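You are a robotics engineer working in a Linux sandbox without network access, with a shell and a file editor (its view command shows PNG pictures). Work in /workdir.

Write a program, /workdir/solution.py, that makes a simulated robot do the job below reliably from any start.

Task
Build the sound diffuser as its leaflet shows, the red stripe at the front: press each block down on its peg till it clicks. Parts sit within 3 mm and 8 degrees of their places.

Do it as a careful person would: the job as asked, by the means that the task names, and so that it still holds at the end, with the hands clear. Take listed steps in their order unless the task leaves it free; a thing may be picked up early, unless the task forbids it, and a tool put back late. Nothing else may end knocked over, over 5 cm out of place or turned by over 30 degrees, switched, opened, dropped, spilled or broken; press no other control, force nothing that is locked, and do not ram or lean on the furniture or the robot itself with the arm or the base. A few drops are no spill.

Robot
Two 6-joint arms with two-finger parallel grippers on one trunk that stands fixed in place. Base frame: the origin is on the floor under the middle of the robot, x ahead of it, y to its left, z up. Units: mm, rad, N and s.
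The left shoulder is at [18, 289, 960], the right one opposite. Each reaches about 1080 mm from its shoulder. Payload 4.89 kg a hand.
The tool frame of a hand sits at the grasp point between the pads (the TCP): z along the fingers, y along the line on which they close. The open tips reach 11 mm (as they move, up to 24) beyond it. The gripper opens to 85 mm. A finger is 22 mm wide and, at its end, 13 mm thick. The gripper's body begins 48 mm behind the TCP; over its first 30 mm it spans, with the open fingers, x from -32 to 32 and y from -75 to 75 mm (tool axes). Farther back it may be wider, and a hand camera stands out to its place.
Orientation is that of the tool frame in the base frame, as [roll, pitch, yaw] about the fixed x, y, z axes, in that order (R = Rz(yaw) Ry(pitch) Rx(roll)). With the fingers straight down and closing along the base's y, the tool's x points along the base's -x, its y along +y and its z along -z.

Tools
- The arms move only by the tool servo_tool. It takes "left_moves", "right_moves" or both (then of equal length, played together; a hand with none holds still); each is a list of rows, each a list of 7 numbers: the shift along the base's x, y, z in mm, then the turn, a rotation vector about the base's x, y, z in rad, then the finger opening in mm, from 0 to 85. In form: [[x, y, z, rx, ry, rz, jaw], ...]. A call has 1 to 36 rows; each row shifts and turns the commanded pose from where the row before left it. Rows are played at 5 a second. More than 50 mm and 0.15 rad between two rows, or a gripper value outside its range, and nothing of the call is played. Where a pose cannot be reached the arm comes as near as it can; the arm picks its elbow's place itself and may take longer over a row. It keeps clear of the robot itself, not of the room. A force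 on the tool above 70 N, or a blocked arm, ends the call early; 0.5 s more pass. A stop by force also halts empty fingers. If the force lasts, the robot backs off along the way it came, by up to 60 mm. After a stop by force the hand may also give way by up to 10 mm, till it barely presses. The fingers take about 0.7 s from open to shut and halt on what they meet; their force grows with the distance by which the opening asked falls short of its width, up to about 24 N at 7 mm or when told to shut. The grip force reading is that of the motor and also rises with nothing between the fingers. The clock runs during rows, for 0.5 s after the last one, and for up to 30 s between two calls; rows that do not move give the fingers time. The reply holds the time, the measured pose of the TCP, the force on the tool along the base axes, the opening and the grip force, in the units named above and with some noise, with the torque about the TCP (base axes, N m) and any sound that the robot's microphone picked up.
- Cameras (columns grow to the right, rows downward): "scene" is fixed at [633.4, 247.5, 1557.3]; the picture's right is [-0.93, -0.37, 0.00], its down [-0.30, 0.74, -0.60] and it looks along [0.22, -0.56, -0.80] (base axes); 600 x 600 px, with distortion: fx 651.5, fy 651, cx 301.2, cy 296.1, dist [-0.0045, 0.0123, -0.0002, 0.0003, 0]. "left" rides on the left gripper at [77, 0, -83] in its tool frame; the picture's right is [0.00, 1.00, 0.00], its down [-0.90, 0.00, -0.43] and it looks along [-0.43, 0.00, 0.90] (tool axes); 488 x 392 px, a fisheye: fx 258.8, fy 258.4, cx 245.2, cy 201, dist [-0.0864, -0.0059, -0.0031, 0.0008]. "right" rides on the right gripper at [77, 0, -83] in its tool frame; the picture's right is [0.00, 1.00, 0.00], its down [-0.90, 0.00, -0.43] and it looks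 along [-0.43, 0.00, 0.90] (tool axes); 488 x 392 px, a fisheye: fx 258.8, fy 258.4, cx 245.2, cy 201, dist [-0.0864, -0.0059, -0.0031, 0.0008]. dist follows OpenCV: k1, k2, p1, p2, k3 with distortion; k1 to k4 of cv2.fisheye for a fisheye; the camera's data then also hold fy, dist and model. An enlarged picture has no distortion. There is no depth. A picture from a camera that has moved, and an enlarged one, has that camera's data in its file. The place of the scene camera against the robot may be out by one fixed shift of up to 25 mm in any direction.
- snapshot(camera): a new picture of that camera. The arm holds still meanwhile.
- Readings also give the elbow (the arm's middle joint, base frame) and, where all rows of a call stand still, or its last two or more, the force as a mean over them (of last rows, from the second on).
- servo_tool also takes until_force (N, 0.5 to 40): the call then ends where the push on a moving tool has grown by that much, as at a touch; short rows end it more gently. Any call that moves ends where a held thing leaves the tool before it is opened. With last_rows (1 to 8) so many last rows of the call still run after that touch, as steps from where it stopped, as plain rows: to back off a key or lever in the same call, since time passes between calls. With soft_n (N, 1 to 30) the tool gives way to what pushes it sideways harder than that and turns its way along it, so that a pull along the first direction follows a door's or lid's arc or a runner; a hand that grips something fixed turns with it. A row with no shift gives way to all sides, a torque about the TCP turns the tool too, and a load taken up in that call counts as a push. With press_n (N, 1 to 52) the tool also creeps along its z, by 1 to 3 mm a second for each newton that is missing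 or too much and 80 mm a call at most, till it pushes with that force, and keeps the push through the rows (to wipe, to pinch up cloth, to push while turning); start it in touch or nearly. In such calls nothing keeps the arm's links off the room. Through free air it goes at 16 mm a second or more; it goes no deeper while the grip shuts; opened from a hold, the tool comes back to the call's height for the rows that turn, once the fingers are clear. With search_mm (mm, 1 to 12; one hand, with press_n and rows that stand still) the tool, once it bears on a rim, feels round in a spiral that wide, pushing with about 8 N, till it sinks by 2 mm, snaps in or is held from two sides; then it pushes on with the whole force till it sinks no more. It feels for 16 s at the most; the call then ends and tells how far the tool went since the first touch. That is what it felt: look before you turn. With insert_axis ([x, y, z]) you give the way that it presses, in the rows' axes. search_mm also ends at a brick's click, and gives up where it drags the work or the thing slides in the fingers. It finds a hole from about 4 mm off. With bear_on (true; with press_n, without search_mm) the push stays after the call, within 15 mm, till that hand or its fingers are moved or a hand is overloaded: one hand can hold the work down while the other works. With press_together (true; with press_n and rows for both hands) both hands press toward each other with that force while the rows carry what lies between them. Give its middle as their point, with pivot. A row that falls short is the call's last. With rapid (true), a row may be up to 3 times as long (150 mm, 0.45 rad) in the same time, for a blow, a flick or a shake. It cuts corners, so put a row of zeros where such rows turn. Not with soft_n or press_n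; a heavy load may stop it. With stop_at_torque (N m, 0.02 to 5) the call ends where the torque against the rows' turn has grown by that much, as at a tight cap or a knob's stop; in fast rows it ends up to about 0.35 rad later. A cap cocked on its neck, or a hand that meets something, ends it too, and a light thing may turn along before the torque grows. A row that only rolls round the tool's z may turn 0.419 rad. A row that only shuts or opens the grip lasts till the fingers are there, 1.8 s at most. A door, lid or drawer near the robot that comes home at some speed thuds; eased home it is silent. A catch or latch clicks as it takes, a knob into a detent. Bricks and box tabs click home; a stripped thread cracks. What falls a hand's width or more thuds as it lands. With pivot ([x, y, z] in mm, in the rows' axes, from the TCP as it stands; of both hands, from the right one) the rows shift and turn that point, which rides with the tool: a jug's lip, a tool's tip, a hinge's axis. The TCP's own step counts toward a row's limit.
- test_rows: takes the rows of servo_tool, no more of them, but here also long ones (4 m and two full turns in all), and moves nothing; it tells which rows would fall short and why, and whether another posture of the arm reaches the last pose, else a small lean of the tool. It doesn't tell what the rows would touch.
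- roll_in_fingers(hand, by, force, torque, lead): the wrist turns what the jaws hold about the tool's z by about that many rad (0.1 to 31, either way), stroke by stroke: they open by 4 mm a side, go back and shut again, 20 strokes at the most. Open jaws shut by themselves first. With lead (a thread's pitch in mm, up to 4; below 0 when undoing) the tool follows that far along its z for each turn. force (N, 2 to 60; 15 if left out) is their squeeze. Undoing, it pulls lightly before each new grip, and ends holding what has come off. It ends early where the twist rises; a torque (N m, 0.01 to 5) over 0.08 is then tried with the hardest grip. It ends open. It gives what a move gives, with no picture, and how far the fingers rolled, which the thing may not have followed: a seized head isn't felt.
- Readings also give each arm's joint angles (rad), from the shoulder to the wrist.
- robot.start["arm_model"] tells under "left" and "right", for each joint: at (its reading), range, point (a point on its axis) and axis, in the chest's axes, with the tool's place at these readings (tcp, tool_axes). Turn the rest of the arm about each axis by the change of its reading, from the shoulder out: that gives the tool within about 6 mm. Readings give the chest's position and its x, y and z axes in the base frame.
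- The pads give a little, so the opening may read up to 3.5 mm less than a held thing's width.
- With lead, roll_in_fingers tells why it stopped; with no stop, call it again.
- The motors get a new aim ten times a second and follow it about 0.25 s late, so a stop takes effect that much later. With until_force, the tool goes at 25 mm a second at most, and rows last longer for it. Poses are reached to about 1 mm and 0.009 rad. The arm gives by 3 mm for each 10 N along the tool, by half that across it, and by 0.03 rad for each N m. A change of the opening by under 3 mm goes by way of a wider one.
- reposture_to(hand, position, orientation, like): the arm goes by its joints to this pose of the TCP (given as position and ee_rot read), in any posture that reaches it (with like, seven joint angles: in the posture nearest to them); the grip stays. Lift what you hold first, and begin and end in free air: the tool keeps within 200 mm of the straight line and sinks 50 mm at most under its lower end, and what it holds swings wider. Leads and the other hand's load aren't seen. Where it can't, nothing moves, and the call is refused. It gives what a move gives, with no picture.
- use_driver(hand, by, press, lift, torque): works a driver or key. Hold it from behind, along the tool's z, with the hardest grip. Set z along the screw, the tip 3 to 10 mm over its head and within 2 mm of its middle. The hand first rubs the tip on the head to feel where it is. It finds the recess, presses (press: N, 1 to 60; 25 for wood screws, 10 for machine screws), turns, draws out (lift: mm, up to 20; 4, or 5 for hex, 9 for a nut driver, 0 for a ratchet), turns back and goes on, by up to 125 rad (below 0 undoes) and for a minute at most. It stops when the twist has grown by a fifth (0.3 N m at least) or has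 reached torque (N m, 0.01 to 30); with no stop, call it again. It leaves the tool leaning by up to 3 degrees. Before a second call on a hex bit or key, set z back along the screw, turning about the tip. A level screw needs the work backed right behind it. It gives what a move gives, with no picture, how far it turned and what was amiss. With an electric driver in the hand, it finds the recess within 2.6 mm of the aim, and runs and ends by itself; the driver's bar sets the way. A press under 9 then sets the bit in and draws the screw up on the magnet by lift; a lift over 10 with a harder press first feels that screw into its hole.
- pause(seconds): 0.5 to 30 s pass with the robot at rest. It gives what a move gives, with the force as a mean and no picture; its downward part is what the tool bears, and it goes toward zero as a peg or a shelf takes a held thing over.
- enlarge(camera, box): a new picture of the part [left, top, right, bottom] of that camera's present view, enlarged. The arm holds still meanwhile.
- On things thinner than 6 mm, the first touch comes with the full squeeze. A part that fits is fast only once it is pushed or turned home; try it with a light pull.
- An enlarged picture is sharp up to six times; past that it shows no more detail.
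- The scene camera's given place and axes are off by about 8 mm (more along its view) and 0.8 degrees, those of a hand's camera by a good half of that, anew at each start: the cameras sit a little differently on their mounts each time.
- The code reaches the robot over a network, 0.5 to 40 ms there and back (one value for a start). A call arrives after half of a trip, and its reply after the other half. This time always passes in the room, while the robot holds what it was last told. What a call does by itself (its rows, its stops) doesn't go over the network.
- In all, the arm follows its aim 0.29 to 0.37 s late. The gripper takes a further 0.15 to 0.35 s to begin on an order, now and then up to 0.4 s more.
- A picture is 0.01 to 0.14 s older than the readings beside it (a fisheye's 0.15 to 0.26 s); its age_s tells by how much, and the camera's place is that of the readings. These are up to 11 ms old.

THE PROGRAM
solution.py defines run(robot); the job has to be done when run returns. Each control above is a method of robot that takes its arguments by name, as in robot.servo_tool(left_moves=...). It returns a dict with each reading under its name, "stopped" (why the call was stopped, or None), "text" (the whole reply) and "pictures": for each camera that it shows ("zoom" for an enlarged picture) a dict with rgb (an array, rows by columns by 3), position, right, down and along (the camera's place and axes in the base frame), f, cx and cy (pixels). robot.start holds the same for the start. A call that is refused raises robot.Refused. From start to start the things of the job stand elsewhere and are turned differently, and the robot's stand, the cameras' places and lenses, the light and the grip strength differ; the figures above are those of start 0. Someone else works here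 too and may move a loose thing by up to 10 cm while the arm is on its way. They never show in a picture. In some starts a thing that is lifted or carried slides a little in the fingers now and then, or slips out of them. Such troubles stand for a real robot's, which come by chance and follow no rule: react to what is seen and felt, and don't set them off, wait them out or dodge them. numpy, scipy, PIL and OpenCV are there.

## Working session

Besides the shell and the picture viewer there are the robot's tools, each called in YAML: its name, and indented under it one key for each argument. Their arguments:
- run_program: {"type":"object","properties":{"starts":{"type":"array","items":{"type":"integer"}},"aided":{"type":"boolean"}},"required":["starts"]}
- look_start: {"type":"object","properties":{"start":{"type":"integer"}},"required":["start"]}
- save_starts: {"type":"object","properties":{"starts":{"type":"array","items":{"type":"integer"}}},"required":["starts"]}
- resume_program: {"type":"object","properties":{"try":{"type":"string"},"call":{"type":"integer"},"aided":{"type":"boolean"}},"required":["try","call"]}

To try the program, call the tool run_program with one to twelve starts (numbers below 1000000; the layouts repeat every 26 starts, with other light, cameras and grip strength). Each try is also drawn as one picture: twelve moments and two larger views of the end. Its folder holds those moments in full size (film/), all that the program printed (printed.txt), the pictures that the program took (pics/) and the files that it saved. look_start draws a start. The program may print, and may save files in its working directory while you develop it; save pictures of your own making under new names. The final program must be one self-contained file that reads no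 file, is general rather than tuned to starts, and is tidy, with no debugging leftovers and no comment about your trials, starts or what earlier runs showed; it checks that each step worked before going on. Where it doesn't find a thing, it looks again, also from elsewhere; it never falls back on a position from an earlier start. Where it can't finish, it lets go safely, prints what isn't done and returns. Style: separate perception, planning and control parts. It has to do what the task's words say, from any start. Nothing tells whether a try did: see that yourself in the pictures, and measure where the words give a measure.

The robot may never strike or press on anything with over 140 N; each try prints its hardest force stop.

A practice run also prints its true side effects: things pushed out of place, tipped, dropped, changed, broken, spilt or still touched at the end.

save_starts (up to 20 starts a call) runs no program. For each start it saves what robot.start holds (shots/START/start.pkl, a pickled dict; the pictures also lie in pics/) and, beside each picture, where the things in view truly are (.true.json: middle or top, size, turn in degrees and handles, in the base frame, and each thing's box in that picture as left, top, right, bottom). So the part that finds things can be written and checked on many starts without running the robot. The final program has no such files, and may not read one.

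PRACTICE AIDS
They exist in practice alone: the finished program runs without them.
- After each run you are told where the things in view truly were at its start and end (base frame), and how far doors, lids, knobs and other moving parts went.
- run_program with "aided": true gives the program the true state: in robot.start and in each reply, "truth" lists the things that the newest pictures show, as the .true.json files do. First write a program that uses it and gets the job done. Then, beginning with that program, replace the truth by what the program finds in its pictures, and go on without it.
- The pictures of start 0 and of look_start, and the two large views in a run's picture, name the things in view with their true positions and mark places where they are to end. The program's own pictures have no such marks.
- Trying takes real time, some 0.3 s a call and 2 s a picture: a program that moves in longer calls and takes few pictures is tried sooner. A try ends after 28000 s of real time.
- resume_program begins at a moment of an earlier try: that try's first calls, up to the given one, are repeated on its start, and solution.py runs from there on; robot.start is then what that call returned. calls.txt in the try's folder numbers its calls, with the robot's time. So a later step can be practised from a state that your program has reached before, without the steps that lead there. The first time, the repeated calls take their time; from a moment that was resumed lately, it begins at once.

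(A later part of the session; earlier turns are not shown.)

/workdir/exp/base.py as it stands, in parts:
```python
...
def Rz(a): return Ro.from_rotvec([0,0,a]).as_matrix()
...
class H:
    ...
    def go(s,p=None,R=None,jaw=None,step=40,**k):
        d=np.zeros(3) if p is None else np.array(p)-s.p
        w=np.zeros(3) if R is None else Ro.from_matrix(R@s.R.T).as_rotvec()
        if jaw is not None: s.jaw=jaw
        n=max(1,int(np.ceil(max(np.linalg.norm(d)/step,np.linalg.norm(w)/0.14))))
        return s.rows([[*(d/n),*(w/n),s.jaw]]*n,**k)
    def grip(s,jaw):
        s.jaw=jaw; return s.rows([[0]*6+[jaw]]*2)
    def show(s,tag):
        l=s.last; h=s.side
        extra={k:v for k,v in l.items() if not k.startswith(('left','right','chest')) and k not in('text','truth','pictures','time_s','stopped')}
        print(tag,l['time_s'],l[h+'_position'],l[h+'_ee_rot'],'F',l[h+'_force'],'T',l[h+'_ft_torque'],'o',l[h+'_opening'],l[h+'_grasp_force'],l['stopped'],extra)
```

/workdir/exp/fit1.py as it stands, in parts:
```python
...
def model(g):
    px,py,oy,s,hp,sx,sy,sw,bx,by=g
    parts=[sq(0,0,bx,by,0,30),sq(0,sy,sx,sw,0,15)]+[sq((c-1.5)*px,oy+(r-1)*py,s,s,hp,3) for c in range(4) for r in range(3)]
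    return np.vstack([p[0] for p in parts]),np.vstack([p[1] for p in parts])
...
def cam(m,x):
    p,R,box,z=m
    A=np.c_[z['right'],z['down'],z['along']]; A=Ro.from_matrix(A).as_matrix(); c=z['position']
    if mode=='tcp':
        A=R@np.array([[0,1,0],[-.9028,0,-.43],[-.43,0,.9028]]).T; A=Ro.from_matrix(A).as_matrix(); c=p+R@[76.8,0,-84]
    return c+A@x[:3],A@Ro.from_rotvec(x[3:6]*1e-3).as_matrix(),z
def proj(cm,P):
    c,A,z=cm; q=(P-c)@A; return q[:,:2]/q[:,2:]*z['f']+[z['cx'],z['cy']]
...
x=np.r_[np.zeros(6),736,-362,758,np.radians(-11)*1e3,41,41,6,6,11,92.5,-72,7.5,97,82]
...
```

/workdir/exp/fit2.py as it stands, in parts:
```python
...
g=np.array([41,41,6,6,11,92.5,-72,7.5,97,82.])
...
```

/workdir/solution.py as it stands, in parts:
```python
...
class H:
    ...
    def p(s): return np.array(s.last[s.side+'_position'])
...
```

resume_program:
  try: "runs/008_start2"
  call: 40

```text
start 2: the program ran to its end; ended at 79 s after 22 calls; force stops 0; side effects: tile cream is still touched; picture: runs/011_start2/film.png
truly, at the start (base frame, mm): grey diffuser board middle [736.0, -362.0, 756.0], turned -11.0 degrees; cream diffuser block middle [709.0, -195.0, 755.0], turned 17.0 degrees; cream diffuser block middle [638.0, -566.0, 755.0], turned -93.0 degrees; cream diffuser block middle [686.0, -88.0, 755.0], turned -112.0 degrees; orange diffuser block middle [703.0, -510.0, 767.0], turned -94.0 degrees; orange diffuser block middle [822.0, -199.0, 767.0], turned -52.0 degrees; orange diffuser block middle [765.0, -545.0, 767.0], turned 89.0 degrees; teal diffuser block middle [754.0, -124.0, 780.0], turned -95.0 degrees; teal diffuser block middle [891.0, -443.0, 780.0], turned 166.0 degrees; teal diffuser block middle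 [900.0, -182.0, 780.0], turned -108.0 degrees; brown diffuser block middle [857.0, -584.0, 792.0], turned -101.0 degrees; brown diffuser block middle [846.0, -77.0, 792.0], turned -100.0 degrees; brown diffuser block middle [881.0, -514.0, 792.0], turned -101.0 degrees; address label middle [742.0, 25.0, 815.0], turned -90.0 degrees; label feeder middle [786.0, 25.0, 777.0], turned -90.0 degrees; teal mailer right inner wall middle [753.0, 161.0, 741.0], turned to 0.0 degrees (shut 90.0, open 0.0)
truly, at the end (base frame, mm): grey diffuser board middle [736.0, -362.0, 759.0], turned -11.0 degrees; cream diffuser block middle [757.0, -360.0, 776.0], turned -11.0 degrees; cream diffuser block middle [638.0, -566.0, 755.0], turned -93.0 degrees; cream diffuser block middle [686.0, -88.0, 755.0], turned -112.0 degrees; orange diffuser block middle [703.0, -510.0, 767.0], turned -94.0 degrees; orange diffuser block middle [822.0, -199.0, 767.0], turned -52.0 degrees; orange diffuser block middle [765.0, -545.0, 767.0], turned 89.0 degrees; teal diffuser block middle [754.0, -124.0, 780.0], turned -95.0 degrees; teal diffuser block middle [891.0, -443.0, 780.0], turned 166.0 degrees; teal diffuser block middle [900.0, -182.0, 780.0], turned -108.0 degrees; brown diffuser block middle [857.0, -584.0, 792.0], turned -101.0 degrees; brown diffuser block middle [846.0, -77.0, 792.0], turned -100.0 degrees; brown diffuser block middle [881.0, -514.0, 792.0], turned -101.0 degrees; address label middle [742.0, 25.0, 815.0], turned -90.0 degrees; label feeder middle [786.0, 25.0, 777.0], turned -90.0 degrees; diffuser leaflet middle [1091.0, -304.0, 873.0], turned -104.0 degrees
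truly, parts that move: teal mailer right inner wall turns from 90 (shut) to 0 (open) degrees: 0 at the start, 0 to 0 on the way, 0 at the end
[ 756.7 -360.3  792.6] [0.14, -0.19, -0.22] None []
[ 756.6 -360.3  791.4] [0.2, 0.07, -0.14] None []
[ 756.6 -360.1  790.8] [0.14, -0.07, 0.81] None []
[ 756.7 -360.1  790.6] [0.16, 0.01, 2.11] None []
[ 756.4 -360.2  789.7] [-0.36, 0.47, 3.18] None ['heard: snap']
[ 756.4 -360.2  789.6] [-0.35, 0.58, 5.13] None []
pull
[ 756.4 -360.2  789.7] [0.52, 0.1, 0.69] None []
[ 756.6 -360.3  791.2] [0.15, -0.25, -3.7] None []
[ 756.7 -360.2  794. ] [0.18, 0.07, -3.83] None []
[ 756.9 -360.5  791.6] [0.05, -0.26, -3.96] None []
[ 757.2 -360.4  789.6] [0.15, 0.48, -3.14] None []
[ 757.2 -360.3  789.6] [-0.45, 0.13, 1.85] None []
[ 757.2 -360.3  789.5] [-1.15, 0.08, 6.27] None []
[ 757.2 -360.3  789.5] [-3.09, 0.23, 10.91] None []
[ 757.2 -360.3  789.5] [-3.67, 0.32, 14.83] None []
[ 757.2 -360.3  789.5] [-5.15, -0.08, 19.54] None []
[ 757.2 -360.3  789.5] [-6.33, -0.09, 23.59] None []
[ 757.  -360.2  788.9] [-6.88, -0.34, 25.86] None []
pull
[ 757.  -360.3  788.9] [-0.16, 0.0, 2.79] None []
[ 757.1 -360.3  789.8] [-0.16, 0.17, -2.89] None []
[ 757.3 -360.5  792. ] [-0.08, -0.05, -3.68] None []
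```

```bash
cd /workdir; cat > exp/e5.py <<'EOF'
def run(robot):
    h=H(robot); h.jaw=0
    h.go(h.p+[0,0,130]); h.go(R=Rz(-np.radians(80))@h.R); h.go(h.p+[70,40,0]); h.show('a')
    h.go(h.p+[-20,0,-120]); h.go(h.p+[0,0,-20],until_force=6); h.show('b'); h.grip(60); h.go(h.p+[0,0,120])
EOF
cat exp/base.py exp/e5.py > solution.py
```

```text
(no output)
```

resume_program:
  try: "runs/008_start2"
  call: 44

```text
start 2: the program ran to its end; ended at 69 s after 7 calls; force stops 0; side effects: none; picture: runs/012_start2/film.png
truly, at the start (base frame, mm): grey diffuser board middle [736.0, -362.0, 756.0], turned -11.0 degrees; cream diffuser block middle [709.0, -195.0, 755.0], turned 17.0 degrees; cream diffuser block middle [638.0, -566.0, 755.0], turned -93.0 degrees; cream diffuser block middle [686.0, -88.0, 755.0], turned -112.0 degrees; orange diffuser block middle [703.0, -510.0, 767.0], turned -94.0 degrees; orange diffuser block middle [822.0, -199.0, 767.0], turned -52.0 degrees; orange diffuser block middle [765.0, -545.0, 767.0], turned 89.0 degrees; teal diffuser block middle [754.0, -124.0, 780.0], turned -95.0 degrees; teal diffuser block middle [891.0, -443.0, 780.0], turned 166.0 degrees; teal diffuser block middle [900.0, -182.0, 780.0], turned -108.0 degrees; brown diffuser block middle [857.0, -584.0, 792.0], turned -101.0 degrees; brown diffuser block middle [846.0, -77.0, 792.0], turned -100.0 degrees; brown diffuser block middle [881.0, -514.0, 792.0], turned -101.0 degrees; address label middle [742.0, 25.0, 815.0], turned -90.0 degrees; label feeder middle [786.0, 25.0, 777.0], turned -90.0 degrees; teal mailer right inner wall middle [753.0, 161.0, 741.0], turned to 0.0 degrees (shut 90.0, open 0.0)
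truly, at the end (base frame, mm): grey diffuser board middle [805.0, -296.0, 784.0], turned -91.0 degrees; cream diffuser block middle [810.0, -322.0, 795.0], turned -91.0 degrees; cream diffuser block middle [638.0, -566.0, 755.0], turned -93.0 degrees; cream diffuser block middle [686.0, -88.0, 755.0], turned -112.0 degrees; orange diffuser block middle [703.0, -510.0, 767.0], turned -94.0 degrees; orange diffuser block middle [821.0, -197.0, 767.0], turned -53.0 degrees; orange diffuser block middle [765.0, -545.0, 767.0], turned 89.0 degrees; teal diffuser block middle [754.0, -124.0, 780.0], turned -95.0 degrees; teal diffuser block middle [891.0, -443.0, 780.0], turned 166.0 degrees; teal diffuser block middle [900.0, -182.0, 780.0], turned -108.0 degrees; brown diffuser block middle [857.0, -584.0, 792.0], turned -101.0 degrees; brown diffuser block middle [846.0, -77.0, 792.0], turned -100.0 degrees; brown diffuser block middle [881.0, -514.0, 792.0], turned -101.0 degrees; address label middle [742.0, 25.0, 815.0], turned -90.0 degrees; diffuser leaflet middle [1091.0, -304.0, 873.0], turned -104.0 degrees; label feeder middle [786.0, 25.0, 777.0], turned -90.0 degrees
truly, parts that move: teal mailer right inner wall turns from 90 (shut) to 0 (open) degrees: 0 at the start, 0 to 0 on the way, 0 at the end
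a 62.8 [825.6, -320.4, 914.7] [3.14, 0.0, 1.56] F [-0.1, 0.2, -3.7] T [-0.06, 0.02, 0.0] o 39.9 40.9 None {}
b 65.4 [810.3, -320.3, 805.1] [3.131, -0.004, 1.557] F [-0.1, -0.7, 1.7] T [0.02, 0.06, 0.03] o 39.9 41.1 stopped in row 1 (right hand): the force on the tool changed by as much as was asked; the commanded pose now lies on the row's line, as far along as the tool got {'heard': 'pop', 'stopped in row 1 (right hand)': "the force on the tool changed by as much as was asked; the commanded pose now lies on the row's line, as far along as the tool got"}
```

```bash
cd /workdir; cat >> exp/fit2.py <<'EOF'
g0=np.r_[g[:8],97,82]; g0[:2]=41
for mode in ('cam','tcp'):
  for tilt in (0,1):
    def res2(v):
        P=model(np.r_[41,41,v[10:16],97*v[16],82*v[16]])[0]@(Rz(v[9]*1e-3)@Ro.from_rotvec(np.r_[v[17:19]*1e-3*tilt,0]).as_matrix()).T+v[6:9]
        return np.concatenate([((proj(cam(m,v[:6]),P)-o[0])*o[1]).sum(1)*o[2] for m,o in zip(M,obs)])
    r=least_squares(res2,np.r_[np.zeros(6),B,np.radians(-11)*1e3,g[2:8],1,0,0],loss='cauchy',f_scale=.5)
    print(mode,np.median(abs(r.fun)).round(3),r.x.round(3),np.median(abs(r.fun.reshape(len(M),-1)),1).round(2))
EOF
python3 exp/fit2.py | tail -4
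```

```text
cam 0.299 [  -0.782    3.569   -4.875   -1.478   -5.17     3.729  736.808 -361.443  759.135 -198.186    5.922    5.874   11.258   92.546  -71.978    7.577    1.002    0.       0.   ] [0.23 0.34 0.4  0.23 0.24 0.37 0.32 0.35 0.24]
cam 0.3 [  -0.787    3.571   -4.926   -1.64    -4.59     0.842  736.827 -361.377  759.115 -195.666    5.84     5.871   11.366   92.507  -72.041    7.573    1.002   -3.13    -1.697] [0.22 0.39 0.4  0.21 0.25 0.37 0.32 0.35 0.27]
tcp 0.302 [  -0.477    2.449   -3.698   -3.723   -6.79     6.964  735.507 -361.706  757.933 -202.431    5.877    5.872   11.088   92.535  -71.998    7.57     1.001    0.       0.   ] [0.36 0.25 0.25 0.38 0.19 0.33 0.27 0.33 0.44]
tcp 0.303 [  -0.492    2.477   -3.631   -3.578   -6.384    5.149  735.523 -361.626  757.817 -200.752    5.771    5.872   11.212   92.482  -72.054    7.562    1.001   -3.443   -0.419] [0.36 0.28 0.21 0.43 0.19 0.33 0.28 0.35 0.38]
```

```bash
cd /workdir; mkdir -p src; cat > src/10_head.py <<'EOF'
"""Builds the sound diffuser that the leaflet shows, with the right arm and its hand camera.

The file has five parts: the things of the job, the robot's geometry, perception, planning
and control.  Lengths are in mm, angles in rad and forces in N, all in the base frame.
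"""
import itertools
from dataclasses import dataclass, field, replace

import cv2
import numpy as np
from scipy.optimize import least_squares
from scipy.spatial.transform import Rotation

EOF
cat > src/20_things.py <<'EOF'
# ======================================================================================
# The things of the job
# ======================================================================================

BLOCK_WIDTH = 40.0
BLOCK_HEIGHT = {"cream": 30.0, "orange": 55.0, "teal": 80.0, "brown": 105.0}  # leaflet's order
BLOCK_BEVEL = 1.0
SOCKET_WIDTH = 13.0

PLATE = np.array([194.0, 164.0, 18.0])
ROWS, COLUMNS, PITCH = 3, 4, 41.0
PEG_SETBACK, PEG_WIDTH, PEG_SHOULDER, PEG_HEIGHT = 6.0, 12.0, 11.0, 13.0
STRIPE_LENGTH, STRIPE_WIDTH, STRIPE_Y = 185.0, 15.0, -72.0
PEGS = list(itertools.product(range(ROWS), range(COLUMNS)))  # row 0 is next to the stripe

UP = np.array([0.0, 0.0, 1.0])


def unit(vector):
    return vector / np.linalg.norm(vector, axis=-1, keepdims=True)


def wrap(angle, period=2 * np.pi):
    return (angle + period / 2) % period - period / 2


def turn(vector):
    return Rotation.from_rotvec(vector).as_matrix()


def turn_z(angle):
    c, s = np.cos(angle), np.sin(angle)
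    return np.array([[c, -s, 0.0], [s, c, 0.0], [0.0, 0.0, 1.0]])


def turn_vector(matrix):
    return Rotation.from_matrix(matrix).as_rotvec()


@dataclass(frozen=True, eq=False)
class Pose:
    """A frame: its origin p and its axes, the columns of R."""
    p: np.ndarray
    R: np.ndarray

    def __matmul__(self, other):
        return Pose(self.p + self.R @ other.p, self.R @ other.R)

    def inverse(self):
        return Pose(-self.R.T @ self.p, self.R.T)

    def apply(self, points):
        return points @ self.R.T + self.p

    def local(self, points):
        return (points - self.p) @ self.R

    def shifted(self, shift):
        return Pose(self.p + shift, self.R)

    def raised(self, height):
        return self.shifted(UP * height)

    def nudged(self, step):
        """Shifted by step[:3] and turned by step[3:], both in its own axes."""
        return self @ Pose(np.asarray(step[:3], float), turn(step[3:]))

    @property
    def yaw(self):
        return np.arctan2(self.R[1, 0], self.R[0, 0])


def flat_pose(x, y, z, yaw):
    return Pose(np.array([x, y, z], float), turn_z(yaw))


CORNERS = np.array(list(itertools.product((-1.0, 1.0), repeat=3)))


@dataclass(eq=False)
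class Box:
    """A cuboid: the pose of its middle and half its size."""
    pose: Pose
    half: np.ndarray

    @classmethod
    def spanning(cls, x, y, z):
        limits = np.sort(np.array([x, y, z], float))
        return cls(Pose(limits.mean(1), np.eye(3)), np.ptp(limits, axis=1) / 2)

    def carried_by(self, frame):
        return Box(frame @ self.pose, self.half)

    def corners(self, margin=0.0):
        return self.pose.apply(CORNERS * (self.half + margin))

    @property
    def top(self):
        return self.pose.p[2] + np.abs(self.pose.R[2]) @ self.half

    @property
    def bottom(self):
        return 2 * self.pose.p[2] - self.top

    def distance(self, points):
        """Signed distance of points from the surface."""
        excess = np.abs(self.pose.local(points)) - self.half
        return np.linalg.norm(np.maximum(excess, 0), axis=-1) + np.minimum(excess.max(-1), 0)

    def hides(self, eye, points, margin=0.0):
        """Whether the cuboid stands between the eye and each point."""
        start = self.pose.local(eye)
        way = self.pose.local(points) - start
        way[np.abs(way) < 1e-9] = 1e-9
        a, b = (-self.half - margin - start) / way, (self.half + margin - start) / way
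        enter, leave = np.minimum(a, b).max(-1), np.maximum(a, b).min(-1)
        return (enter < leave) & (enter < 1) & (leave > 0)

    def skin(self, spacing):
        """Points all over the surface."""
        ticks = [np.linspace(-h, h, int(np.ceil(2 * h / spacing)) + 1) for h in self.half]
        grid = np.stack(np.meshgrid(*ticks), -1).reshape(-1, 3)
        return self.pose.apply(grid[(np.abs(grid) > self.half - 1e-6).any(1)])


@dataclass(eq=False)
class Block(Box):
    """A diffuser block.  Its own z runs from the socket to the top."""
    colour: str = ""

    @classmethod
    def at(cls, colour, pose):
        return cls(pose, np.array([BLOCK_WIDTH, BLOCK_WIDTH, BLOCK_HEIGHT[colour]]) / 2, colour)

    def posed(self, pose):
        return Block(pose, self.half, self.colour)

    @property
    def upright(self):
        return self.pose.R[2, 2] > 0.99


@dataclass(eq=False)
class Board:
    """The peg board.  Its frame lies in the plate's top, with y pointing away from the stripe."""
    pose: Pose
    built: dict = field(default_factory=dict)

    @property
    def table(self):
        return self.pose.p[2] - PLATE[2]

    @staticmethod
    def peg_place(peg):
        row, column = peg
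        return np.array([(column - (COLUMNS - 1) / 2) * PITCH,
                         (row - (ROWS - 1) / 2) * PITCH + PEG_SETBACK, 0.0])

    def seat(self, peg, colour):
        """A block of this colour as it sits on this peg."""
        middle = self.peg_place(peg) + UP * BLOCK_HEIGHT[colour] / 2
        return Block.at(colour, self.pose @ Pose(middle, np.eye(3)))

    def blocks(self):
        return [self.seat(peg, colour) for peg, colour in self.built.items()]

    def plate(self):
        return Box(self.pose.raised(-PLATE[2] / 2), PLATE / 2)

    def free_pegs(self):
        half = np.array([PEG_WIDTH, PEG_WIDTH, PEG_HEIGHT]) / 2
        return [Box(self.pose @ Pose(self.peg_place(peg) + UP * half[2], np.eye(3)), half)
                for peg in PEGS if peg not in self.built]


EOF
cat > src/30_robot.py <<'EOF'
# ======================================================================================
# The robot's geometry
# ======================================================================================

FINGERS_DOWN = np.diag([-1.0, 1.0, -1.0])
WIDE_OPEN = 85.0
FINGER_WIDTH, FINGER_THICKNESS = 22.0, 13.5
CAMERA_PLACE = np.array([77.0, 0.0, -84.0])


def hand_axes(heading, lean=0.0):
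    """Tool axes with the camera looking towards heading and the fingers leaning that way."""
    return turn_z(heading) @ turn([0.0, -lean, 0.0]) @ FINGERS_DOWN


def heading_of(axes):
    return np.arctan2(-axes[0, 1], axes[1, 1])


def tip_reach(opening):
    """How far the finger tips stand beyond the TCP."""
    return np.sqrt(57.15 ** 2 - (opening / 2 - 5.7) ** 2) - 33.2


def finger_boxes(opening):
    gap, tip, width = opening / 2, tip_reach(opening), FINGER_WIDTH / 2
    boxes = []
    for side in (-1, 1):
        boxes.append(Box.spanning((-width, width), (side * gap, side * (gap + FINGER_THICKNESS)),
                                  (tip - 39, tip)))
        boxes.append(Box.spanning((-14, 14), (side * gap, side * (gap + 19)), (tip - 58, tip - 37)))
        boxes.append(Box.spanning((-14, 14), (side * gap, side * (gap + 31)), (tip - 58, tip - 43)))
    return boxes


BODY_BOXES = [Box.spanning((-14, 14), (57, 75), (-95, -34)),
              Box.spanning((-14, 14), (-75, -57), (-95, -34)),
              Box.spanning((-20, 20), (-58, 58), (-100, -46))]
WRIST_BOXES = [Box.spanning((-38, 38), (-38, 38), (-200, -100)),
               Box.spanning((-70, -36), (-34, 34), (-170, -98)),
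               Box.spanning((38, 99), (-14, 14), (-128, -82))]


class Kinematics:
    """What the arm can reach in its elbow-up posture, from the robot's own arm model."""
    BEND_RESERVE, ROLL_RESERVE, LINK_RADIUS = 10.0, 0.12, 62.0

    def __init__(self, model, chest):
        point, axis = np.array(model["point"]), np.array(model["axis"])
        tcp, along = np.array(model["tcp"]), np.array(model["tool_axes"])[2]
        normal = axis[1]

        def span(a, b):
            return np.linalg.norm(np.cross(a - b, normal))

        self.base = point[0] + chest
        self.tool = (tcp - point[5]) @ along
        wrist = tcp - self.tool * along
        self.offset = (wrist - point[0]) @ normal
        self.link = span(wrist, point[4])
        self.length = span(point[3], point[1]) + span(point[4], point[3])
        self.roll_range = model["range"][6][1]

    def bearing(self, point):
        return np.arctan2(point[1] - self.base[1], point[0] - self.base[0])

    def polar(self, bearing, radius, height):
        return np.append(self.base[:2] + radius * np.array([np.cos(bearing), np.sin(bearing)]), height)

    def posture(self, pose):
        """The arm's stretch, its last joint's angle and three points along the wrist."""
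        along = pose.R[:, 2]
        wrist = pose.p - self.tool * along
        radius = max(np.linalg.norm((wrist - self.base)[:2]), 2 * abs(self.offset))
        normal = turn_z(self.bearing(wrist) - np.arcsin(self.offset / radius))[:, 1]
        outward = unit(np.cross(along, normal))
        knee = wrist - self.link * outward
        forearm_end = knee - self.offset * normal
        roll = np.arctan2(outward @ pose.R[:, 1], -outward @ pose.R[:, 0])
        return np.linalg.norm(forearm_end - self.base), roll, np.array([wrist, knee, forearm_end])

    def reaches(self, pose, spare=0.0):
        stretch, roll, _ = self.posture(pose)
        return (stretch < self.length - self.BEND_RESERVE - spare
                and abs(roll) < self.roll_range - self.ROLL_RESERVE)

    def line(self, start, end, step=40.0, step_angle=0.13):
        """Poses from start to end; the wrist turns the way that its last joint allows."""
        def unwrapped(pose):
            rough = self.bearing(pose.p) - self.posture(pose)[1]
            return rough + wrap(heading_of(pose.R) - rough)

        first, last = unwrapped(start), unwrapped(end)
        lean = turn_z(-first) @ start.R
        change = turn_vector(turn_z(-last) @ end.R @ lean.T)
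        angle = np.hypot(last - first, np.linalg.norm(change))
        count = int(np.ceil(max(np.linalg.norm(end.p - start.p) / step, angle / step_angle, 1)))
        return [Pose(start.p + t * (end.p - start.p),
                     turn_z(first + t * (last - first)) @ turn(t * change) @ lean)
                for t in np.arange(1, count + 1) / count]


EOF
cat > src/60_arm.py <<'EOF'
# ======================================================================================
# Control
# ======================================================================================

class Trouble(Exception):
    """A step did not work."""


class Arm:
    """One arm with its gripper, its senses and its camera."""
    MOST_ROWS, SETTLING_ROWS = 36, 2

    def __init__(self, robot, side):
        self.robot, self.side = robot, side
        self.kinematics = Kinematics(robot.start["arm_model"][side], np.array(robot.start["chest position"]))
        self.reading = robot.start
        self.jaw = min(self.opening, WIDE_OPEN)
        self.aim = self.pose
        self.sounds = []
        self.lens = robot.start["pictures"][side]
        axes = np.column_stack([self.lens[key] for key in ("right", "down", "along")])
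        self.mount = Pose(CAMERA_PLACE, Rotation.from_matrix(self.pose.R.T @ axes).as_matrix())

    @property
    def pose(self):
        angles = self.reading[self.side + "_ee_rot"]
        return Pose(np.array(self.reading[self.side + "_position"], float),
                    Rotation.from_euler("xyz", angles).as_matrix())

    @property
    def opening(self):
        return self.reading[self.side + "_opening"]

    @property
    def force(self):
        return np.array(self.reading.get(self.side + "_mean force", self.reading[self.side + "_force"]))

    def play(self, rows, **options):
        """Plays rows; true if nothing stopped them."""
        for first in range(0, len(rows), self.MOST_ROWS):
            moves = [[float(value) for value in row] for row in rows[first:first + self.MOST_ROWS]]
            self.reading = self.robot.servo_tool(**{self.side + "_moves": moves}, **options)
            if self.reading.get("heard"):
                self.sounds.append(str(self.reading["heard"]))
            if self.reading["stopped"]:
                self.aim = self.pose
                return False
        return True

    def follow(self, poses, step=40.0, settle=True, **options):
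        """Moves through the poses in straight lines; true if it got to the last one."""
        rows = []
        for goal in poses:
            for pose in self.kinematics.line(self.aim, goal, step):
                rows.append([*(pose.p - self.aim.p), *turn_vector(pose.R @ self.aim.R.T), self.jaw])
                self.aim = pose
        if settle:
            rows += [[0.0] * 6 + [self.jaw]] * self.SETTLING_ROWS
        return self.play(rows, **options)

    def set_jaw(self, opening):
        self.jaw = opening
        self.play([[0.0] * 6 + [opening]] * 3)


EOF
cat > src/90_rec.py <<'EOF'


import pickle as _pickle, time as _time, builtins as _b, traceback as _tb


class _Recorder:
    def __init__(self, robot):
        self._robot, self.start, self.Refused, self.calls = robot, robot.start, robot.Refused, []

    def __getattr__(self, name):
        def call(**kw):
            try:
                reply = getattr(self._robot, name)(**kw)
            except self.Refused as e:
                self.calls.append((name, kw, str(e)))
                raise
            self.calls.append((name, kw, reply))
            return reply
        return call


_run = run
_LOG = []
_REC = [None]


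def log(*a):
    _LOG.append("[%d] " % (len(_REC[0].calls) if _REC[0] else 0) + " ".join(str(x) for x in a))


def run(robot):
    np.set_printoptions(suppress=True, precision=2, linewidth=200)
    rec = _REC[0] = _Recorder(robot)
    t0, c0 = _time.time(), _time.process_time()
    try:
        _run(rec)
    except Exception:
        log(_tb.format_exc())
        raise
    finally:
        log("real %.0f cpu %.0f" % (_time.time() - t0, _time.process_time() - c0))
        _pickle.dump((rec.start, rec.calls), open("rec.pkl", "wb"))
        open("log.txt", "w").write("\n".join(_LOG) + "\n")
EOF
cat > exp/e6.py <<'EOF'
def fish(pic,cam,P):
    x,y,z=cam.local(np.atleast_2d(P)).T
    r=np.hypot(x,y); t=np.arctan2(r,z); k=pic['dist']; td=t*(1+k[0]*t**2+k[1]*t**4+k[2]*t**6+k[3]*t**8)
    return np.c_[pic['cx']+pic['f']*td*x/r,pic['cy']+pic['fy']*td*y/r]
def run(robot):
    left=Arm(robot,'left'); left.follow([Pose(np.array([430,400,1080.]),hand_axes(0))],settle=False)
    a=Arm(robot,'right'); K=a.kinematics
    def go(pose):
        ok=K.reaches(pose); a.follow([pose]); log(ok,K.posture(pose)[:2],a.pose.p-pose.p,turn_vector(a.pose.R@pose.R.T)*1e3,a.reading['right_joint angles'])
    def zoom(pts):
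        uv=fish(a.lens,a.pose@a.mount,pts); lo=uv.min(0); hi=uv.max(0); m=(lo+hi)/2; s=(hi-lo).max()/2
        robot.enlarge(camera='right',box=[int(max(0,m[0]-s)),int(max(0,m[1]-s)),int(min(488,m[0]+s)),int(min(392,m[1]+s))])
    B=np.radians([-6,12,30])
    for b,r,l in [(b,720,0) for b in B]+[(b,870,.35) for b in B[::-1]]:
        go(Pose(K.polar(b,r,1000),hand_axes(b,l))); robot.snapshot(camera='right')
    b=[t for t in robot.start['truth'] if 'board' in t['name']][0]
    board=Board(flat_pose(*b['centre'][:2],758,np.radians(b['yaw']))); c=board.pose.p; az=K.bearing(c)
    for h,l in [(0,.6),(1.2,0),(0,0),(-1.2,0)]:
        R=hand_axes(az+h,l); d=unit(R@np.array([-.22,0,1]))
        pose=Pose(c-d*(330 if l else 280)-R@CAMERA_PLACE,R)
        while not K.reaches(pose): pose=pose.shifted(-turn_z(az)[:,0]*10)
        go(pose); zoom(board.plate().corners(12))
    go(Pose(np.array([800,c[1]-60,980]),hand_axes(0,.6))); robot.snapshot(camera='right'); robot.enlarge(camera='right',box=[130,40,360,270])
EOF
cat src/10_head.py src/20_things.py src/30_robot.py src/60_arm.py exp/e6.py src/90_rec.py > solution.py
```

```text
(no output)
```

run_program:
  starts: [0,2,4,7,14,21,24,10]
  aided: true

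```text
start 0: the program ran to its end; ended at 33 s after 24 calls; force stops 0; side effects: none; picture: runs/013_start0/film.png
truly, at the start (base frame, mm): grey diffuser board middle [812.0, -240.0, 756.0], turned -163.0 degrees; cream diffuser block middle [747.0, -90.0, 755.0], turned -51.0 degrees; cream diffuser block middle [777.0, -407.0, 755.0], turned -101.0 degrees; cream diffuser block middle [733.0, -2.0, 755.0], turned -5.0 degrees; orange diffuser block middle [703.0, -415.0, 767.0], turned 136.0 degrees; orange diffuser block middle [843.0, -90.0, 767.0], turned -102.0 degrees; orange diffuser block middle [830.0, -478.0, 767.0], turned -83.0 degrees; teal diffuser block middle [854.0, -26.0, 780.0], turned -81.0 degrees; teal diffuser block middle [841.0, -385.0, 780.0], turned -84.0 degrees; teal diffuser block middle [931.0, -90.0, 780.0], turned -86.0 degrees; brown diffuser block middle [959.0, -485.0, 792.0], turned -73.0 degrees; brown diffuser block middle [934.0, -20.0, 792.0], turned -99.0 degrees; brown diffuser block middle [892.0, -450.0, 792.0], turned -83.0 degrees; address label middle [792.0, 125.0, 815.0], turned -90.0 degrees; label feeder middle [836.0, 125.0, 777.0], turned -90.0 degrees; teal mailer right inner wall middle [803.0, 261.0, 741.0], turned to 0.0 degrees (shut 90.0, open 0.0)
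truly, at the end (base frame, mm): grey diffuser board middle [812.0, -240.0, 756.0], turned -163.0 degrees; cream diffuser block middle [747.0, -90.0, 755.0], turned -51.0 degrees; cream diffuser block middle [777.0, -407.0, 755.0], turned -101.0 degrees; cream diffuser block middle [733.0, -2.0, 755.0], turned -5.0 degrees; orange diffuser block middle [703.0, -415.0, 767.0], turned 136.0 degrees; orange diffuser block middle [843.0, -90.0, 767.0], turned -102.0 degrees; orange diffuser block middle [830.0, -478.0, 767.0], turned -83.0 degrees; teal diffuser block middle [854.0, -26.0, 780.0], turned -81.0 degrees; teal diffuser block middle [841.0, -385.0, 780.0], turned -84.0 degrees; teal diffuser block middle [931.0, -90.0, 780.0], turned -86.0 degrees; brown diffuser block middle [959.0, -485.0, 792.0], turned -73.0 degrees; brown diffuser block middle [934.0, -20.0, 792.0], turned -99.0 degrees; brown diffuser block middle [892.0, -450.0, 792.0], turned -83.0 degrees; diffuser leaflet middle [1115.0, -179.0, 873.0], turned -96.0 degrees; teal mailer front wall middle [718.0, 450.0, 741.0], turned to 0.0 degrees (shut 90.0, open 0.0); teal mailer right front ear middle [719.0, 341.0, 741.0], turned to -0.0 degrees (shut 90.0, open 0.0)
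truly, parts that move: teal mailer right inner wall turns from 90 (shut) to 0 (open) degrees: 0 at the start, 0 to 0 on the way, 0 at the end; teal mailer front wall turns from 90 (shut) to 0 (open) degrees: 0 at the start, 0 to 0 on the way, 0 at the end; teal mailer right front ear turns from 90 (shut) to 0 (open) degrees: -0 at the start, -0 to -0 on the way, -0 at the end

start 2: the program ran to its end; ended at 32 s after 24 calls; force stops 0; side effects: none; picture: runs/013_start2/film.png
truly, at the start (base frame, mm): grey diffuser board middle [736.0, -362.0, 756.0], turned -11.0 degrees; cream diffuser block middle [709.0, -195.0, 755.0], turned 17.0 degrees; cream diffuser block middle [638.0, -566.0, 755.0], turned -93.0 degrees; cream diffuser block middle [686.0, -88.0, 755.0], turned -112.0 degrees; orange diffuser block middle [703.0, -510.0, 767.0], turned -94.0 degrees; orange diffuser block middle [822.0, -199.0, 767.0], turned -52.0 degrees; orange diffuser block middle [765.0, -545.0, 767.0], turned 89.0 degrees; teal diffuser block middle [754.0, -124.0, 780.0], turned -95.0 degrees; teal diffuser block middle [891.0, -443.0, 780.0], turned 166.0 degrees; teal diffuser block middle [900.0, -182.0, 780.0], turned -108.0 degrees; brown diffuser block middle [857.0, -584.0, 792.0], turned -101.0 degrees; brown diffuser block middle [846.0, -77.0, 792.0], turned -100.0 degrees; brown diffuser block middle [881.0, -514.0, 792.0], turned -101.0 degrees; address label middle [742.0, 25.0, 815.0], turned -90.0 degrees; label feeder middle [786.0, 25.0, 777.0], turned -90.0 degrees; teal mailer right inner wall middle [753.0, 161.0, 741.0], turned to 0.0 degrees (shut 90.0, open 0.0)
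truly, at the end (base frame, mm): grey diffuser board middle [736.0, -362.0, 756.0], turned -11.0 degrees; cream diffuser block middle [709.0, -195.0, 755.0], turned 17.0 degrees; cream diffuser block middle [638.0, -566.0, 755.0], turned -93.0 degrees; cream diffuser block middle [686.0, -88.0, 755.0], turned -112.0 degrees; orange diffuser block middle [703.0, -510.0, 767.0], turned -94.0 degrees; orange diffuser block middle [822.0, -199.0, 767.0], turned -52.0 degrees; orange diffuser block middle [765.0, -545.0, 767.0], turned 89.0 degrees; teal diffuser block middle [754.0, -124.0, 780.0], turned -95.0 degrees; teal diffuser block middle [891.0, -443.0, 780.0], turned 166.0 degrees; teal diffuser block middle [900.0, -182.0, 780.0], turned -108.0 degrees; brown diffuser block middle [857.0, -584.0, 792.0], turned -101.0 degrees; brown diffuser block middle [846.0, -77.0, 792.0], turned -100.0 degrees; brown diffuser block middle [881.0, -514.0, 792.0], turned -101.0 degrees; diffuser leaflet middle [1091.0, -304.0, 873.0], turned -104.0 degrees; teal mailer front wall middle [668.0, 350.0, 741.0], turned to 0.0 degrees (shut 90.0, open 0.0); teal mailer left front ear middle [669.0, 459.0, 741.0], turned to -0.0 degrees (shut 90.0, open 0.0)
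truly, parts that move: teal mailer right inner wall turns from 90 (shut) to 0 (open) degrees: 0 at the start, 0 to 0 on the way, 0 at the end; teal mailer front wall turns from 90 (shut) to 0 (open) degrees: 0 at the start, 0 to 0 on the way, 0 at the end; teal mailer left front ear turns from 90 (shut) to 0 (open) degrees: -0 at the start, -0 to -0 on the way, -0 at the end; teal mailer right front ear turns from 90 (shut) to 0 (open) degrees: -0 at the start, -0 to -0 on the way, -0 at the end

start 4: the program ran to its end; ended at 31 s after 24 calls; force stops 0; side effects: none; picture: runs/013_start4/film.png
truly, at the start (base frame, mm): grey diffuser board middle [968.0, -262.0, 756.0], turned -87.0 degrees; cream diffuser block middle [714.0, -100.0, 755.0], turned 38.0 degrees; cream diffuser block middle [799.0, -462.0, 755.0], turned -102.0 degrees; cream diffuser block middle [713.0, 12.0, 755.0], turned -93.0 degrees; orange diffuser block middle [733.0, -389.0, 767.0], turned -58.0 degrees; orange diffuser block middle [831.0, -137.0, 767.0], turned -86.0 degrees; orange diffuser block middle [883.0, -472.0, 767.0], turned 7.0 degrees; teal diffuser block middle [822.0, -26.0, 780.0], turned -108.0 degrees; teal diffuser block middle [750.0, -318.0, 780.0], turned -105.0 degrees; teal diffuser block middle [818.0, -203.0, 780.0], turned -54.0 degrees; brown diffuser block middle [825.0, -342.0, 792.0], turned -48.0 degrees; brown diffuser block middle [1011.0, -87.0, 792.0], turned -75.0 degrees; brown diffuser block middle [947.0, -435.0, 792.0], turned -89.0 degrees; address label middle [792.0, 125.0, 815.0], turned -90.0 degrees; label feeder middle [836.0, 125.0, 777.0], turned -90.0 degrees; teal mailer right front ear middle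 [719.0, 341.0, 741.0], turned to -0.0 degrees (shut 90.0, open 0.0)
truly, at the end (base frame, mm): grey diffuser board middle [968.0, -262.0, 756.0], turned -87.0 degrees; cream diffuser block middle [714.0, -100.0, 755.0], turned 38.0 degrees; cream diffuser block middle [799.0, -462.0, 755.0], turned -102.0 degrees; cream diffuser block middle [713.0, 12.0, 755.0], turned -93.0 degrees; orange diffuser block middle [733.0, -389.0, 767.0], turned -58.0 degrees; orange diffuser block middle [831.0, -137.0, 767.0], turned -86.0 degrees; orange diffuser block middle [883.0, -472.0, 767.0], turned 7.0 degrees; teal diffuser block middle [822.0, -26.0, 780.0], turned -108.0 degrees; teal diffuser block middle [750.0, -318.0, 780.0], turned -105.0 degrees; teal diffuser block middle [818.0, -203.0, 780.0], turned -54.0 degrees; brown diffuser block middle [825.0, -342.0, 792.0], turned -48.0 degrees; brown diffuser block middle [1011.0, -87.0, 792.0], turned -75.0 degrees; brown diffuser block middle [947.0, -435.0, 792.0], turned -89.0 degrees; diffuser leaflet middle [1187.0, -296.0, 873.0], turned -92.0 degrees; teal mailer front wall middle [718.0, 450.0, 741.0], turned to 0.0 degrees (shut 90.0, open 0.0); teal mailer right front ear middle [719.0, 341.0, 741.0], turned to -0.0 degrees (shut 90.0, open 0.0)
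truly, parts that move: teal mailer right front ear turns from 90 (shut) to 0 (open) degrees: -0 at the start, -0 to -0 on the way, -0 at the end; teal mailer front wall turns from 90 (shut) to 0 (open) degrees: 0 at the start, 0 to 0 on the way, 0 at the end; teal mailer right inner wall turns from 90 (shut) to 0 (open) degrees: 0 at the start, 0 to 0 on the way, 0 at the end

start 7: the program ran to its end; ended at 33 s after 24 calls; force stops 0; side effects: none; picture: runs/013_start7/film.png
truly, at the start (base frame, mm): grey diffuser board middle [946.0, -318.0, 756.0], turned 176.0 degrees; cream diffuser block middle [728.0, -246.0, 755.0], turned -67.0 degrees; cream diffuser block middle [729.0, -505.0, 755.0], turned -95.0 degrees; cream diffuser block middle [698.0, -142.0, 755.0], turned -124.0 degrees; orange diffuser block middle [784.0, -410.0, 767.0], turned -113.0 degrees; orange diffuser block middle [806.0, -162.0, 767.0], turned -96.0 degrees; orange diffuser block middle [810.0, -523.0, 767.0], turned 136.0 degrees; teal diffuser block middle [839.0, -80.0, 780.0], turned -87.0 degrees; teal diffuser block middle [708.0, -341.0, 780.0], turned -117.0 degrees; teal diffuser block middle [929.0, -185.0, 780.0], turned -118.0 degrees; brown diffuser block middle [1003.0, -520.0, 792.0], turned -113.0 degrees; brown diffuser block middle [929.0, -41.0, 792.0], turned -114.0 degrees; brown diffuser block middle [910.0, -477.0, 792.0], turned -174.0 degrees; address label middle [792.0, 75.0, 815.0], turned -90.0 degrees; label feeder middle [836.0, 75.0, 777.0], turned -90.0 degrees; teal mailer right inner wall middle [803.0, 211.0, 741.0], turned to 0.0 degrees (shut 90.0, open 0.0)
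truly, at the end (base frame, mm): grey diffuser board middle [946.0, -318.0, 756.0], turned 176.0 degrees; cream diffuser block middle [728.0, -246.0, 755.0], turned -67.0 degrees; cream diffuser block middle [729.0, -505.0, 755.0], turned -95.0 degrees; cream diffuser block middle [698.0, -142.0, 755.0], turned -124.0 degrees; orange diffuser block middle [784.0, -410.0, 767.0], turned -113.0 degrees; orange diffuser block middle [806.0, -162.0, 767.0], turned -96.0 degrees; orange diffuser block middle [810.0, -523.0, 767.0], turned 136.0 degrees; teal diffuser block middle [839.0, -80.0, 780.0], turned -87.0 degrees; teal diffuser block middle [708.0, -341.0, 780.0], turned -117.0 degrees; teal diffuser block middle [929.0, -185.0, 780.0], turned -118.0 degrees; brown diffuser block middle [1003.0, -520.0, 792.0], turned -113.0 degrees; brown diffuser block middle [929.0, -41.0, 792.0], turned -114.0 degrees; brown diffuser block middle [910.0, -477.0, 792.0], turned -174.0 degrees; diffuser leaflet middle [1187.0, -345.0, 873.0], turned -82.0 degrees; teal mailer front wall middle [718.0, 400.0, 741.0], turned to 0.0 degrees (shut 90.0, open 0.0)
truly, parts that move: teal mailer right inner wall turns from 90 (shut) to 0 (open) degrees: 0 at the start, 0 to 0 on the way, 0 at the end; teal mailer front wall turns from 90 (shut) to 0 (open) degrees: 0 at the start, 0 to 0 on the way, 0 at the end

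start 14: the program ran to its end; ended at 31 s after 24 calls; force stops 0; side effects: none; picture: runs/013_start14/film.png
truly, at the start (base frame, mm): grey diffuser board middle [822.0, -319.0, 756.0], turned 176.0 degrees; cream diffuser block middle [685.0, -189.0, 755.0], turned -80.0 degrees; cream diffuser block middle [632.0, -459.0, 755.0], turned -92.0 degrees; cream diffuser block middle [752.0, -120.0, 755.0], turned -119.0 degrees; orange diffuser block middle [730.0, -489.0, 767.0], turned -77.0 degrees; orange diffuser block middle [677.0, -310.0, 767.0], turned -76.0 degrees; orange diffuser block middle [886.0, -520.0, 767.0], turned -170.0 degrees; teal diffuser block middle [818.0, -108.0, 780.0], turned -95.0 degrees; teal diffuser block middle [808.0, -511.0, 780.0], turned -129.0 degrees; teal diffuser block middle [848.0, -191.0, 780.0], turned -81.0 degrees; brown diffuser block middle [862.0, -591.0, 792.0], turned -67.0 degrees; brown diffuser block middle [891.0, -115.0, 792.0], turned -21.0 degrees; brown diffuser block middle [911.0, -460.0, 792.0], turned -89.0 degrees; address label middle [742.0, 25.0, 815.0], turned -90.0 degrees; label feeder middle [786.0, 25.0, 777.0], turned -90.0 degrees; teal mailer right inner wall middle [753.0, 161.0, 741.0], turned to 0.0 degrees (shut 90.0, open 0.0)
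truly, at the end (base frame, mm): grey diffuser board middle [822.0, -319.0, 756.0], turned 176.0 degrees; cream diffuser block middle [685.0, -189.0, 755.0], turned -80.0 degrees; cream diffuser block middle [632.0, -459.0, 755.0], turned -92.0 degrees; cream diffuser block middle [752.0, -120.0, 755.0], turned -119.0 degrees; orange diffuser block middle [730.0, -489.0, 767.0], turned -77.0 degrees; orange diffuser block middle [677.0, -310.0, 767.0], turned -76.0 degrees; orange diffuser block middle [886.0, -520.0, 767.0], turned -170.0 degrees; teal diffuser block middle [818.0, -108.0, 780.0], turned -95.0 degrees; teal diffuser block middle [808.0, -511.0, 780.0], turned -129.0 degrees; teal diffuser block middle [848.0, -191.0, 780.0], turned -81.0 degrees; brown diffuser block middle [862.0, -591.0, 792.0], turned -67.0 degrees; brown diffuser block middle [891.0, -115.0, 792.0], turned -21.0 degrees; brown diffuser block middle [911.0, -460.0, 792.0], turned -89.0 degrees; diffuser leaflet middle [1118.0, -258.0, 873.0], turned -100.0 degrees; teal mailer front wall middle [668.0, 350.0, 741.0], turned to 0.0 degrees (shut 90.0, open 0.0); teal mailer left front ear middle [669.0, 459.0, 741.0], turned to -0.0 degrees (shut 90.0, open 0.0)
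truly, parts that move: teal mailer right inner wall turns from 90 (shut) to 0 (open) degrees: 0 at the start, 0 to 0 on the way, 0 at the end; teal mailer front wall turns from 90 (shut) to 0 (open) degrees: 0 at the start, 0 to 0 on the way, 0 at the end; teal mailer left front ear turns from 90 (shut) to 0 (open) degrees: -0 at the start, -0 to -0 on the way, -0 at the end; teal mailer right front ear turns from 90 (shut) to 0 (open) degrees: -0 at the start, -0 to -0 on the way, -0 at the end

start 21: the program ran to its end; ended at 33 s after 24 calls; force stops 0; side effects: none; picture: runs/013_start21/film.png
truly, at the start (base frame, mm): grey diffuser board middle [887.0, -349.0, 756.0], turned 89.0 degrees; cream diffuser block middle [644.0, -253.0, 755.0], turned -53.0 degrees; cream diffuser block middle [630.0, -482.0, 755.0], turned -87.0 degrees; cream diffuser block middle [694.0, -149.0, 755.0], turned -107.0 degrees; orange diffuser block middle [787.0, -511.0, 767.0], turned -118.0 degrees; orange diffuser block middle [772.0, -206.0, 767.0], turned -103.0 degrees; orange diffuser block middle [795.0, -583.0, 767.0], turned -117.0 degrees; teal diffuser block middle [815.0, -120.0, 780.0], turned 74.0 degrees; teal diffuser block middle [723.0, -374.0, 780.0], turned -126.0 degrees; teal diffuser block middle [856.0, -213.0, 780.0], turned -93.0 degrees; brown diffuser block middle [951.0, -587.0, 792.0], turned -64.0 degrees; brown diffuser block middle [924.0, -102.0, 792.0], turned -121.0 degrees; brown diffuser block middle [870.0, -539.0, 792.0], turned -99.0 degrees; address label middle [742.0, 25.0, 815.0], turned -90.0 degrees; label feeder middle [786.0, 25.0, 777.0], turned -90.0 degrees; teal mailer right inner wall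 middle [753.0, 161.0, 741.0], turned to 0.0 degrees (shut 90.0, open 0.0)
truly, at the end (base frame, mm): grey diffuser board middle [887.0, -349.0, 756.0], turned 89.0 degrees; cream diffuser block middle [644.0, -253.0, 755.0], turned -53.0 degrees; cream diffuser block middle [630.0, -482.0, 755.0], turned -87.0 degrees; cream diffuser block middle [694.0, -149.0, 755.0], turned -107.0 degrees; orange diffuser block middle [787.0, -511.0, 767.0], turned -118.0 degrees; orange diffuser block middle [772.0, -206.0, 767.0], turned -103.0 degrees; orange diffuser block middle [795.0, -583.0, 767.0], turned -117.0 degrees; teal diffuser block middle [815.0, -120.0, 780.0], turned 74.0 degrees; teal diffuser block middle [723.0, -374.0, 780.0], turned -126.0 degrees; teal diffuser block middle [856.0, -213.0, 780.0], turned -93.0 degrees; brown diffuser block middle [951.0, -587.0, 792.0], turned -64.0 degrees; brown diffuser block middle [924.0, -102.0, 792.0], turned -121.0 degrees; brown diffuser block middle [870.0, -539.0, 792.0], turned -99.0 degrees; diffuser leaflet middle [1111.0, -232.0, 873.0], turned -98.0 degrees; teal mailer front wall middle [668.0, 350.0, 741.0], turned to 0.0 degrees (shut 90.0, open 0.0); teal mailer left front ear middle [669.0, 459.0, 741.0], turned to -0.0 degrees (shut 90.0, open 0.0)
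truly, parts that move: teal mailer right inner wall turns from 90 (shut) to 0 (open) degrees: 0 at the start, 0 to 0 on the way, 0 at the end; teal mailer front wall turns from 90 (shut) to 0 (open) degrees: 0 at the start, 0 to 0 on the way, 0 at the end; teal mailer left front ear turns from 90 (shut) to 0 (open) degrees: -0 at the start, -0 to -0 on the way, -0 at the end; teal mailer right front ear turns from 90 (shut) to 0 (open) degrees: -0 at the start, -0 to -0 on the way, -0 at the end

start 24: the program ran to its end; ended at 32 s after 24 calls; force stops 0; side effects: none; picture: runs/013_start24/film.png
truly, at the start (base frame, mm): grey diffuser board middle [931.0, -257.0, 756.0], turned 101.0 degrees; cream diffuser block middle [702.0, -129.0, 755.0], turned -121.0 degrees; cream diffuser block middle [685.0, -486.0, 755.0], turned -72.0 degrees; cream diffuser block middle [777.0, -94.0, 755.0], turned -113.0 degrees; orange diffuser block middle [735.0, -394.0, 767.0], turned -71.0 degrees; orange diffuser block middle [775.0, -215.0, 767.0], turned -6.0 degrees; orange diffuser block middle [837.0, -482.0, 767.0], turned -170.0 degrees; teal diffuser block middle [911.0, 3.0, 780.0], turned -61.0 degrees; teal diffuser block middle [742.0, -322.0, 780.0], turned -20.0 degrees; teal diffuser block middle [816.0, -22.0, 780.0], turned -76.0 degrees; brown diffuser block middle [908.0, -493.0, 792.0], turned -105.0 degrees; brown diffuser block middle [1013.0, -52.0, 792.0], turned -68.0 degrees; brown diffuser block middle [899.0, -427.0, 792.0], turned -102.0 degrees; address label middle [792.0, 125.0, 815.0], turned -90.0 degrees; label feeder middle [836.0, 125.0, 777.0], turned -90.0 degrees; teal mailer right inner wall middle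 [803.0, 261.0, 741.0], turned to 0.0 degrees (shut 90.0, open 0.0)
truly, at the end (base frame, mm): grey diffuser board middle [931.0, -257.0, 756.0], turned 101.0 degrees; cream diffuser block middle [702.0, -129.0, 755.0], turned -121.0 degrees; cream diffuser block middle [685.0, -486.0, 755.0], turned -72.0 degrees; cream diffuser block middle [777.0, -94.0, 755.0], turned -113.0 degrees; orange diffuser block middle [735.0, -394.0, 767.0], turned -71.0 degrees; orange diffuser block middle [775.0, -215.0, 767.0], turned -6.0 degrees; orange diffuser block middle [837.0, -482.0, 767.0], turned -170.0 degrees; teal diffuser block middle [911.0, 3.0, 780.0], turned -61.0 degrees; teal diffuser block middle [742.0, -322.0, 780.0], turned -20.0 degrees; teal diffuser block middle [816.0, -22.0, 780.0], turned -76.0 degrees; brown diffuser block middle [908.0, -493.0, 792.0], turned -105.0 degrees; brown diffuser block middle [1013.0, -52.0, 792.0], turned -68.0 degrees; brown diffuser block middle [899.0, -427.0, 792.0], turned -102.0 degrees; diffuser leaflet middle [1184.0, -246.0, 873.0], turned -97.0 degrees; teal mailer front wall middle [718.0, 450.0, 741.0], turned to 0.0 degrees (shut 90.0, open 0.0)
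truly, parts that move: teal mailer right inner wall turns from 90 (shut) to 0 (open) degrees: 0 at the start, 0 to 0 on the way, 0 at the end; teal mailer front wall turns from 90 (shut) to 0 (open) degrees: 0 at the start, 0 to 0 on the way, 0 at the end

start 10: the program ran to its end; ended at 31 s after 24 calls; force stops 0; side effects: none; picture: runs/013_start10/film.png
truly, at the start (base frame, mm): grey diffuser board middle [865.0, -234.0, 756.0], turned -10.0 degrees; cream diffuser block middle [698.0, -86.0, 755.0], turned -76.0 degrees; cream diffuser block middle [641.0, -477.0, 755.0], turned -92.0 degrees; cream diffuser block middle [630.0, -11.0, 755.0], turned -84.0 degrees; orange diffuser block middle [667.0, -364.0, 767.0], turned -120.0 degrees; orange diffuser block middle [660.0, -166.0, 767.0], turned -115.0 degrees; orange diffuser block middle [847.0, -470.0, 767.0], turned -114.0 degrees; teal diffuser block middle [761.0, -31.0, 780.0], turned -87.0 degrees; teal diffuser block middle [763.0, -404.0, 780.0], turned -57.0 degrees; teal diffuser block middle [821.0, -28.0, 780.0], turned -95.0 degrees; brown diffuser block middle [955.0, -489.0, 792.0], turned -83.0 degrees; brown diffuser block middle [936.0, -63.0, 792.0], turned -80.0 degrees; brown diffuser block middle [858.0, -395.0, 792.0], turned 142.0 degrees; address label middle [742.0, 125.0, 815.0], turned -90.0 degrees; label feeder middle [786.0, 125.0, 777.0], turned -90.0 degrees; teal mailer right inner wall middle [753.0, 261.0, 741.0], turned to 0.0 degrees (shut 90.0, open 0.0)
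truly, at the end (base frame, mm): grey diffuser board middle [865.0, -234.0, 756.0], turned -10.0 degrees; cream diffuser block middle [698.0, -86.0, 755.0], turned -76.0 degrees; cream diffuser block middle [641.0, -477.0, 755.0], turned -92.0 degrees; cream diffuser block middle [630.0, -11.0, 755.0], turned -84.0 degrees; orange diffuser block middle [667.0, -364.0, 767.0], turned -120.0 degrees; orange diffuser block middle [660.0, -166.0, 767.0], turned -115.0 degrees; orange diffuser block middle [847.0, -470.0, 767.0], turned -114.0 degrees; teal diffuser block middle [761.0, -31.0, 780.0], turned -87.0 degrees; teal diffuser block middle [763.0, -404.0, 780.0], turned -57.0 degrees; teal diffuser block middle [821.0, -28.0, 780.0], turned -95.0 degrees; brown diffuser block middle [955.0, -489.0, 792.0], turned -83.0 degrees; brown diffuser block middle [936.0, -63.0, 792.0], turned -80.0 degrees; brown diffuser block middle [858.0, -395.0, 792.0], turned 142.0 degrees; diffuser leaflet middle [1161.0, -197.0, 873.0], turned -91.0 degrees; teal mailer front wall middle [668.0, 450.0, 741.0], turned to 0.0 degrees (shut 90.0, open 0.0); teal mailer right front ear middle [669.0, 341.0, 741.0], turned to -0.0 degrees (shut 90.0, open 0.0)
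truly, parts that move: teal mailer right inner wall turns from 90 (shut) to 0 (open) degrees: 0 at the start, 0 to 0 on the way, 0 at the end; teal mailer front wall turns from 90 (shut) to 0 (open) degrees: 0 at the start, 0 to 0 on the way, 0 at the end; teal mailer right front ear turns from 90 (shut) to 0 (open) degrees: -0 at the start, -0 to -0 on the way, -0 at the end; teal mailer left front ear turns from 90 (shut) to 0 (open) degrees: -0 at the start, -0 to -0 on the way, -0 at the end
```

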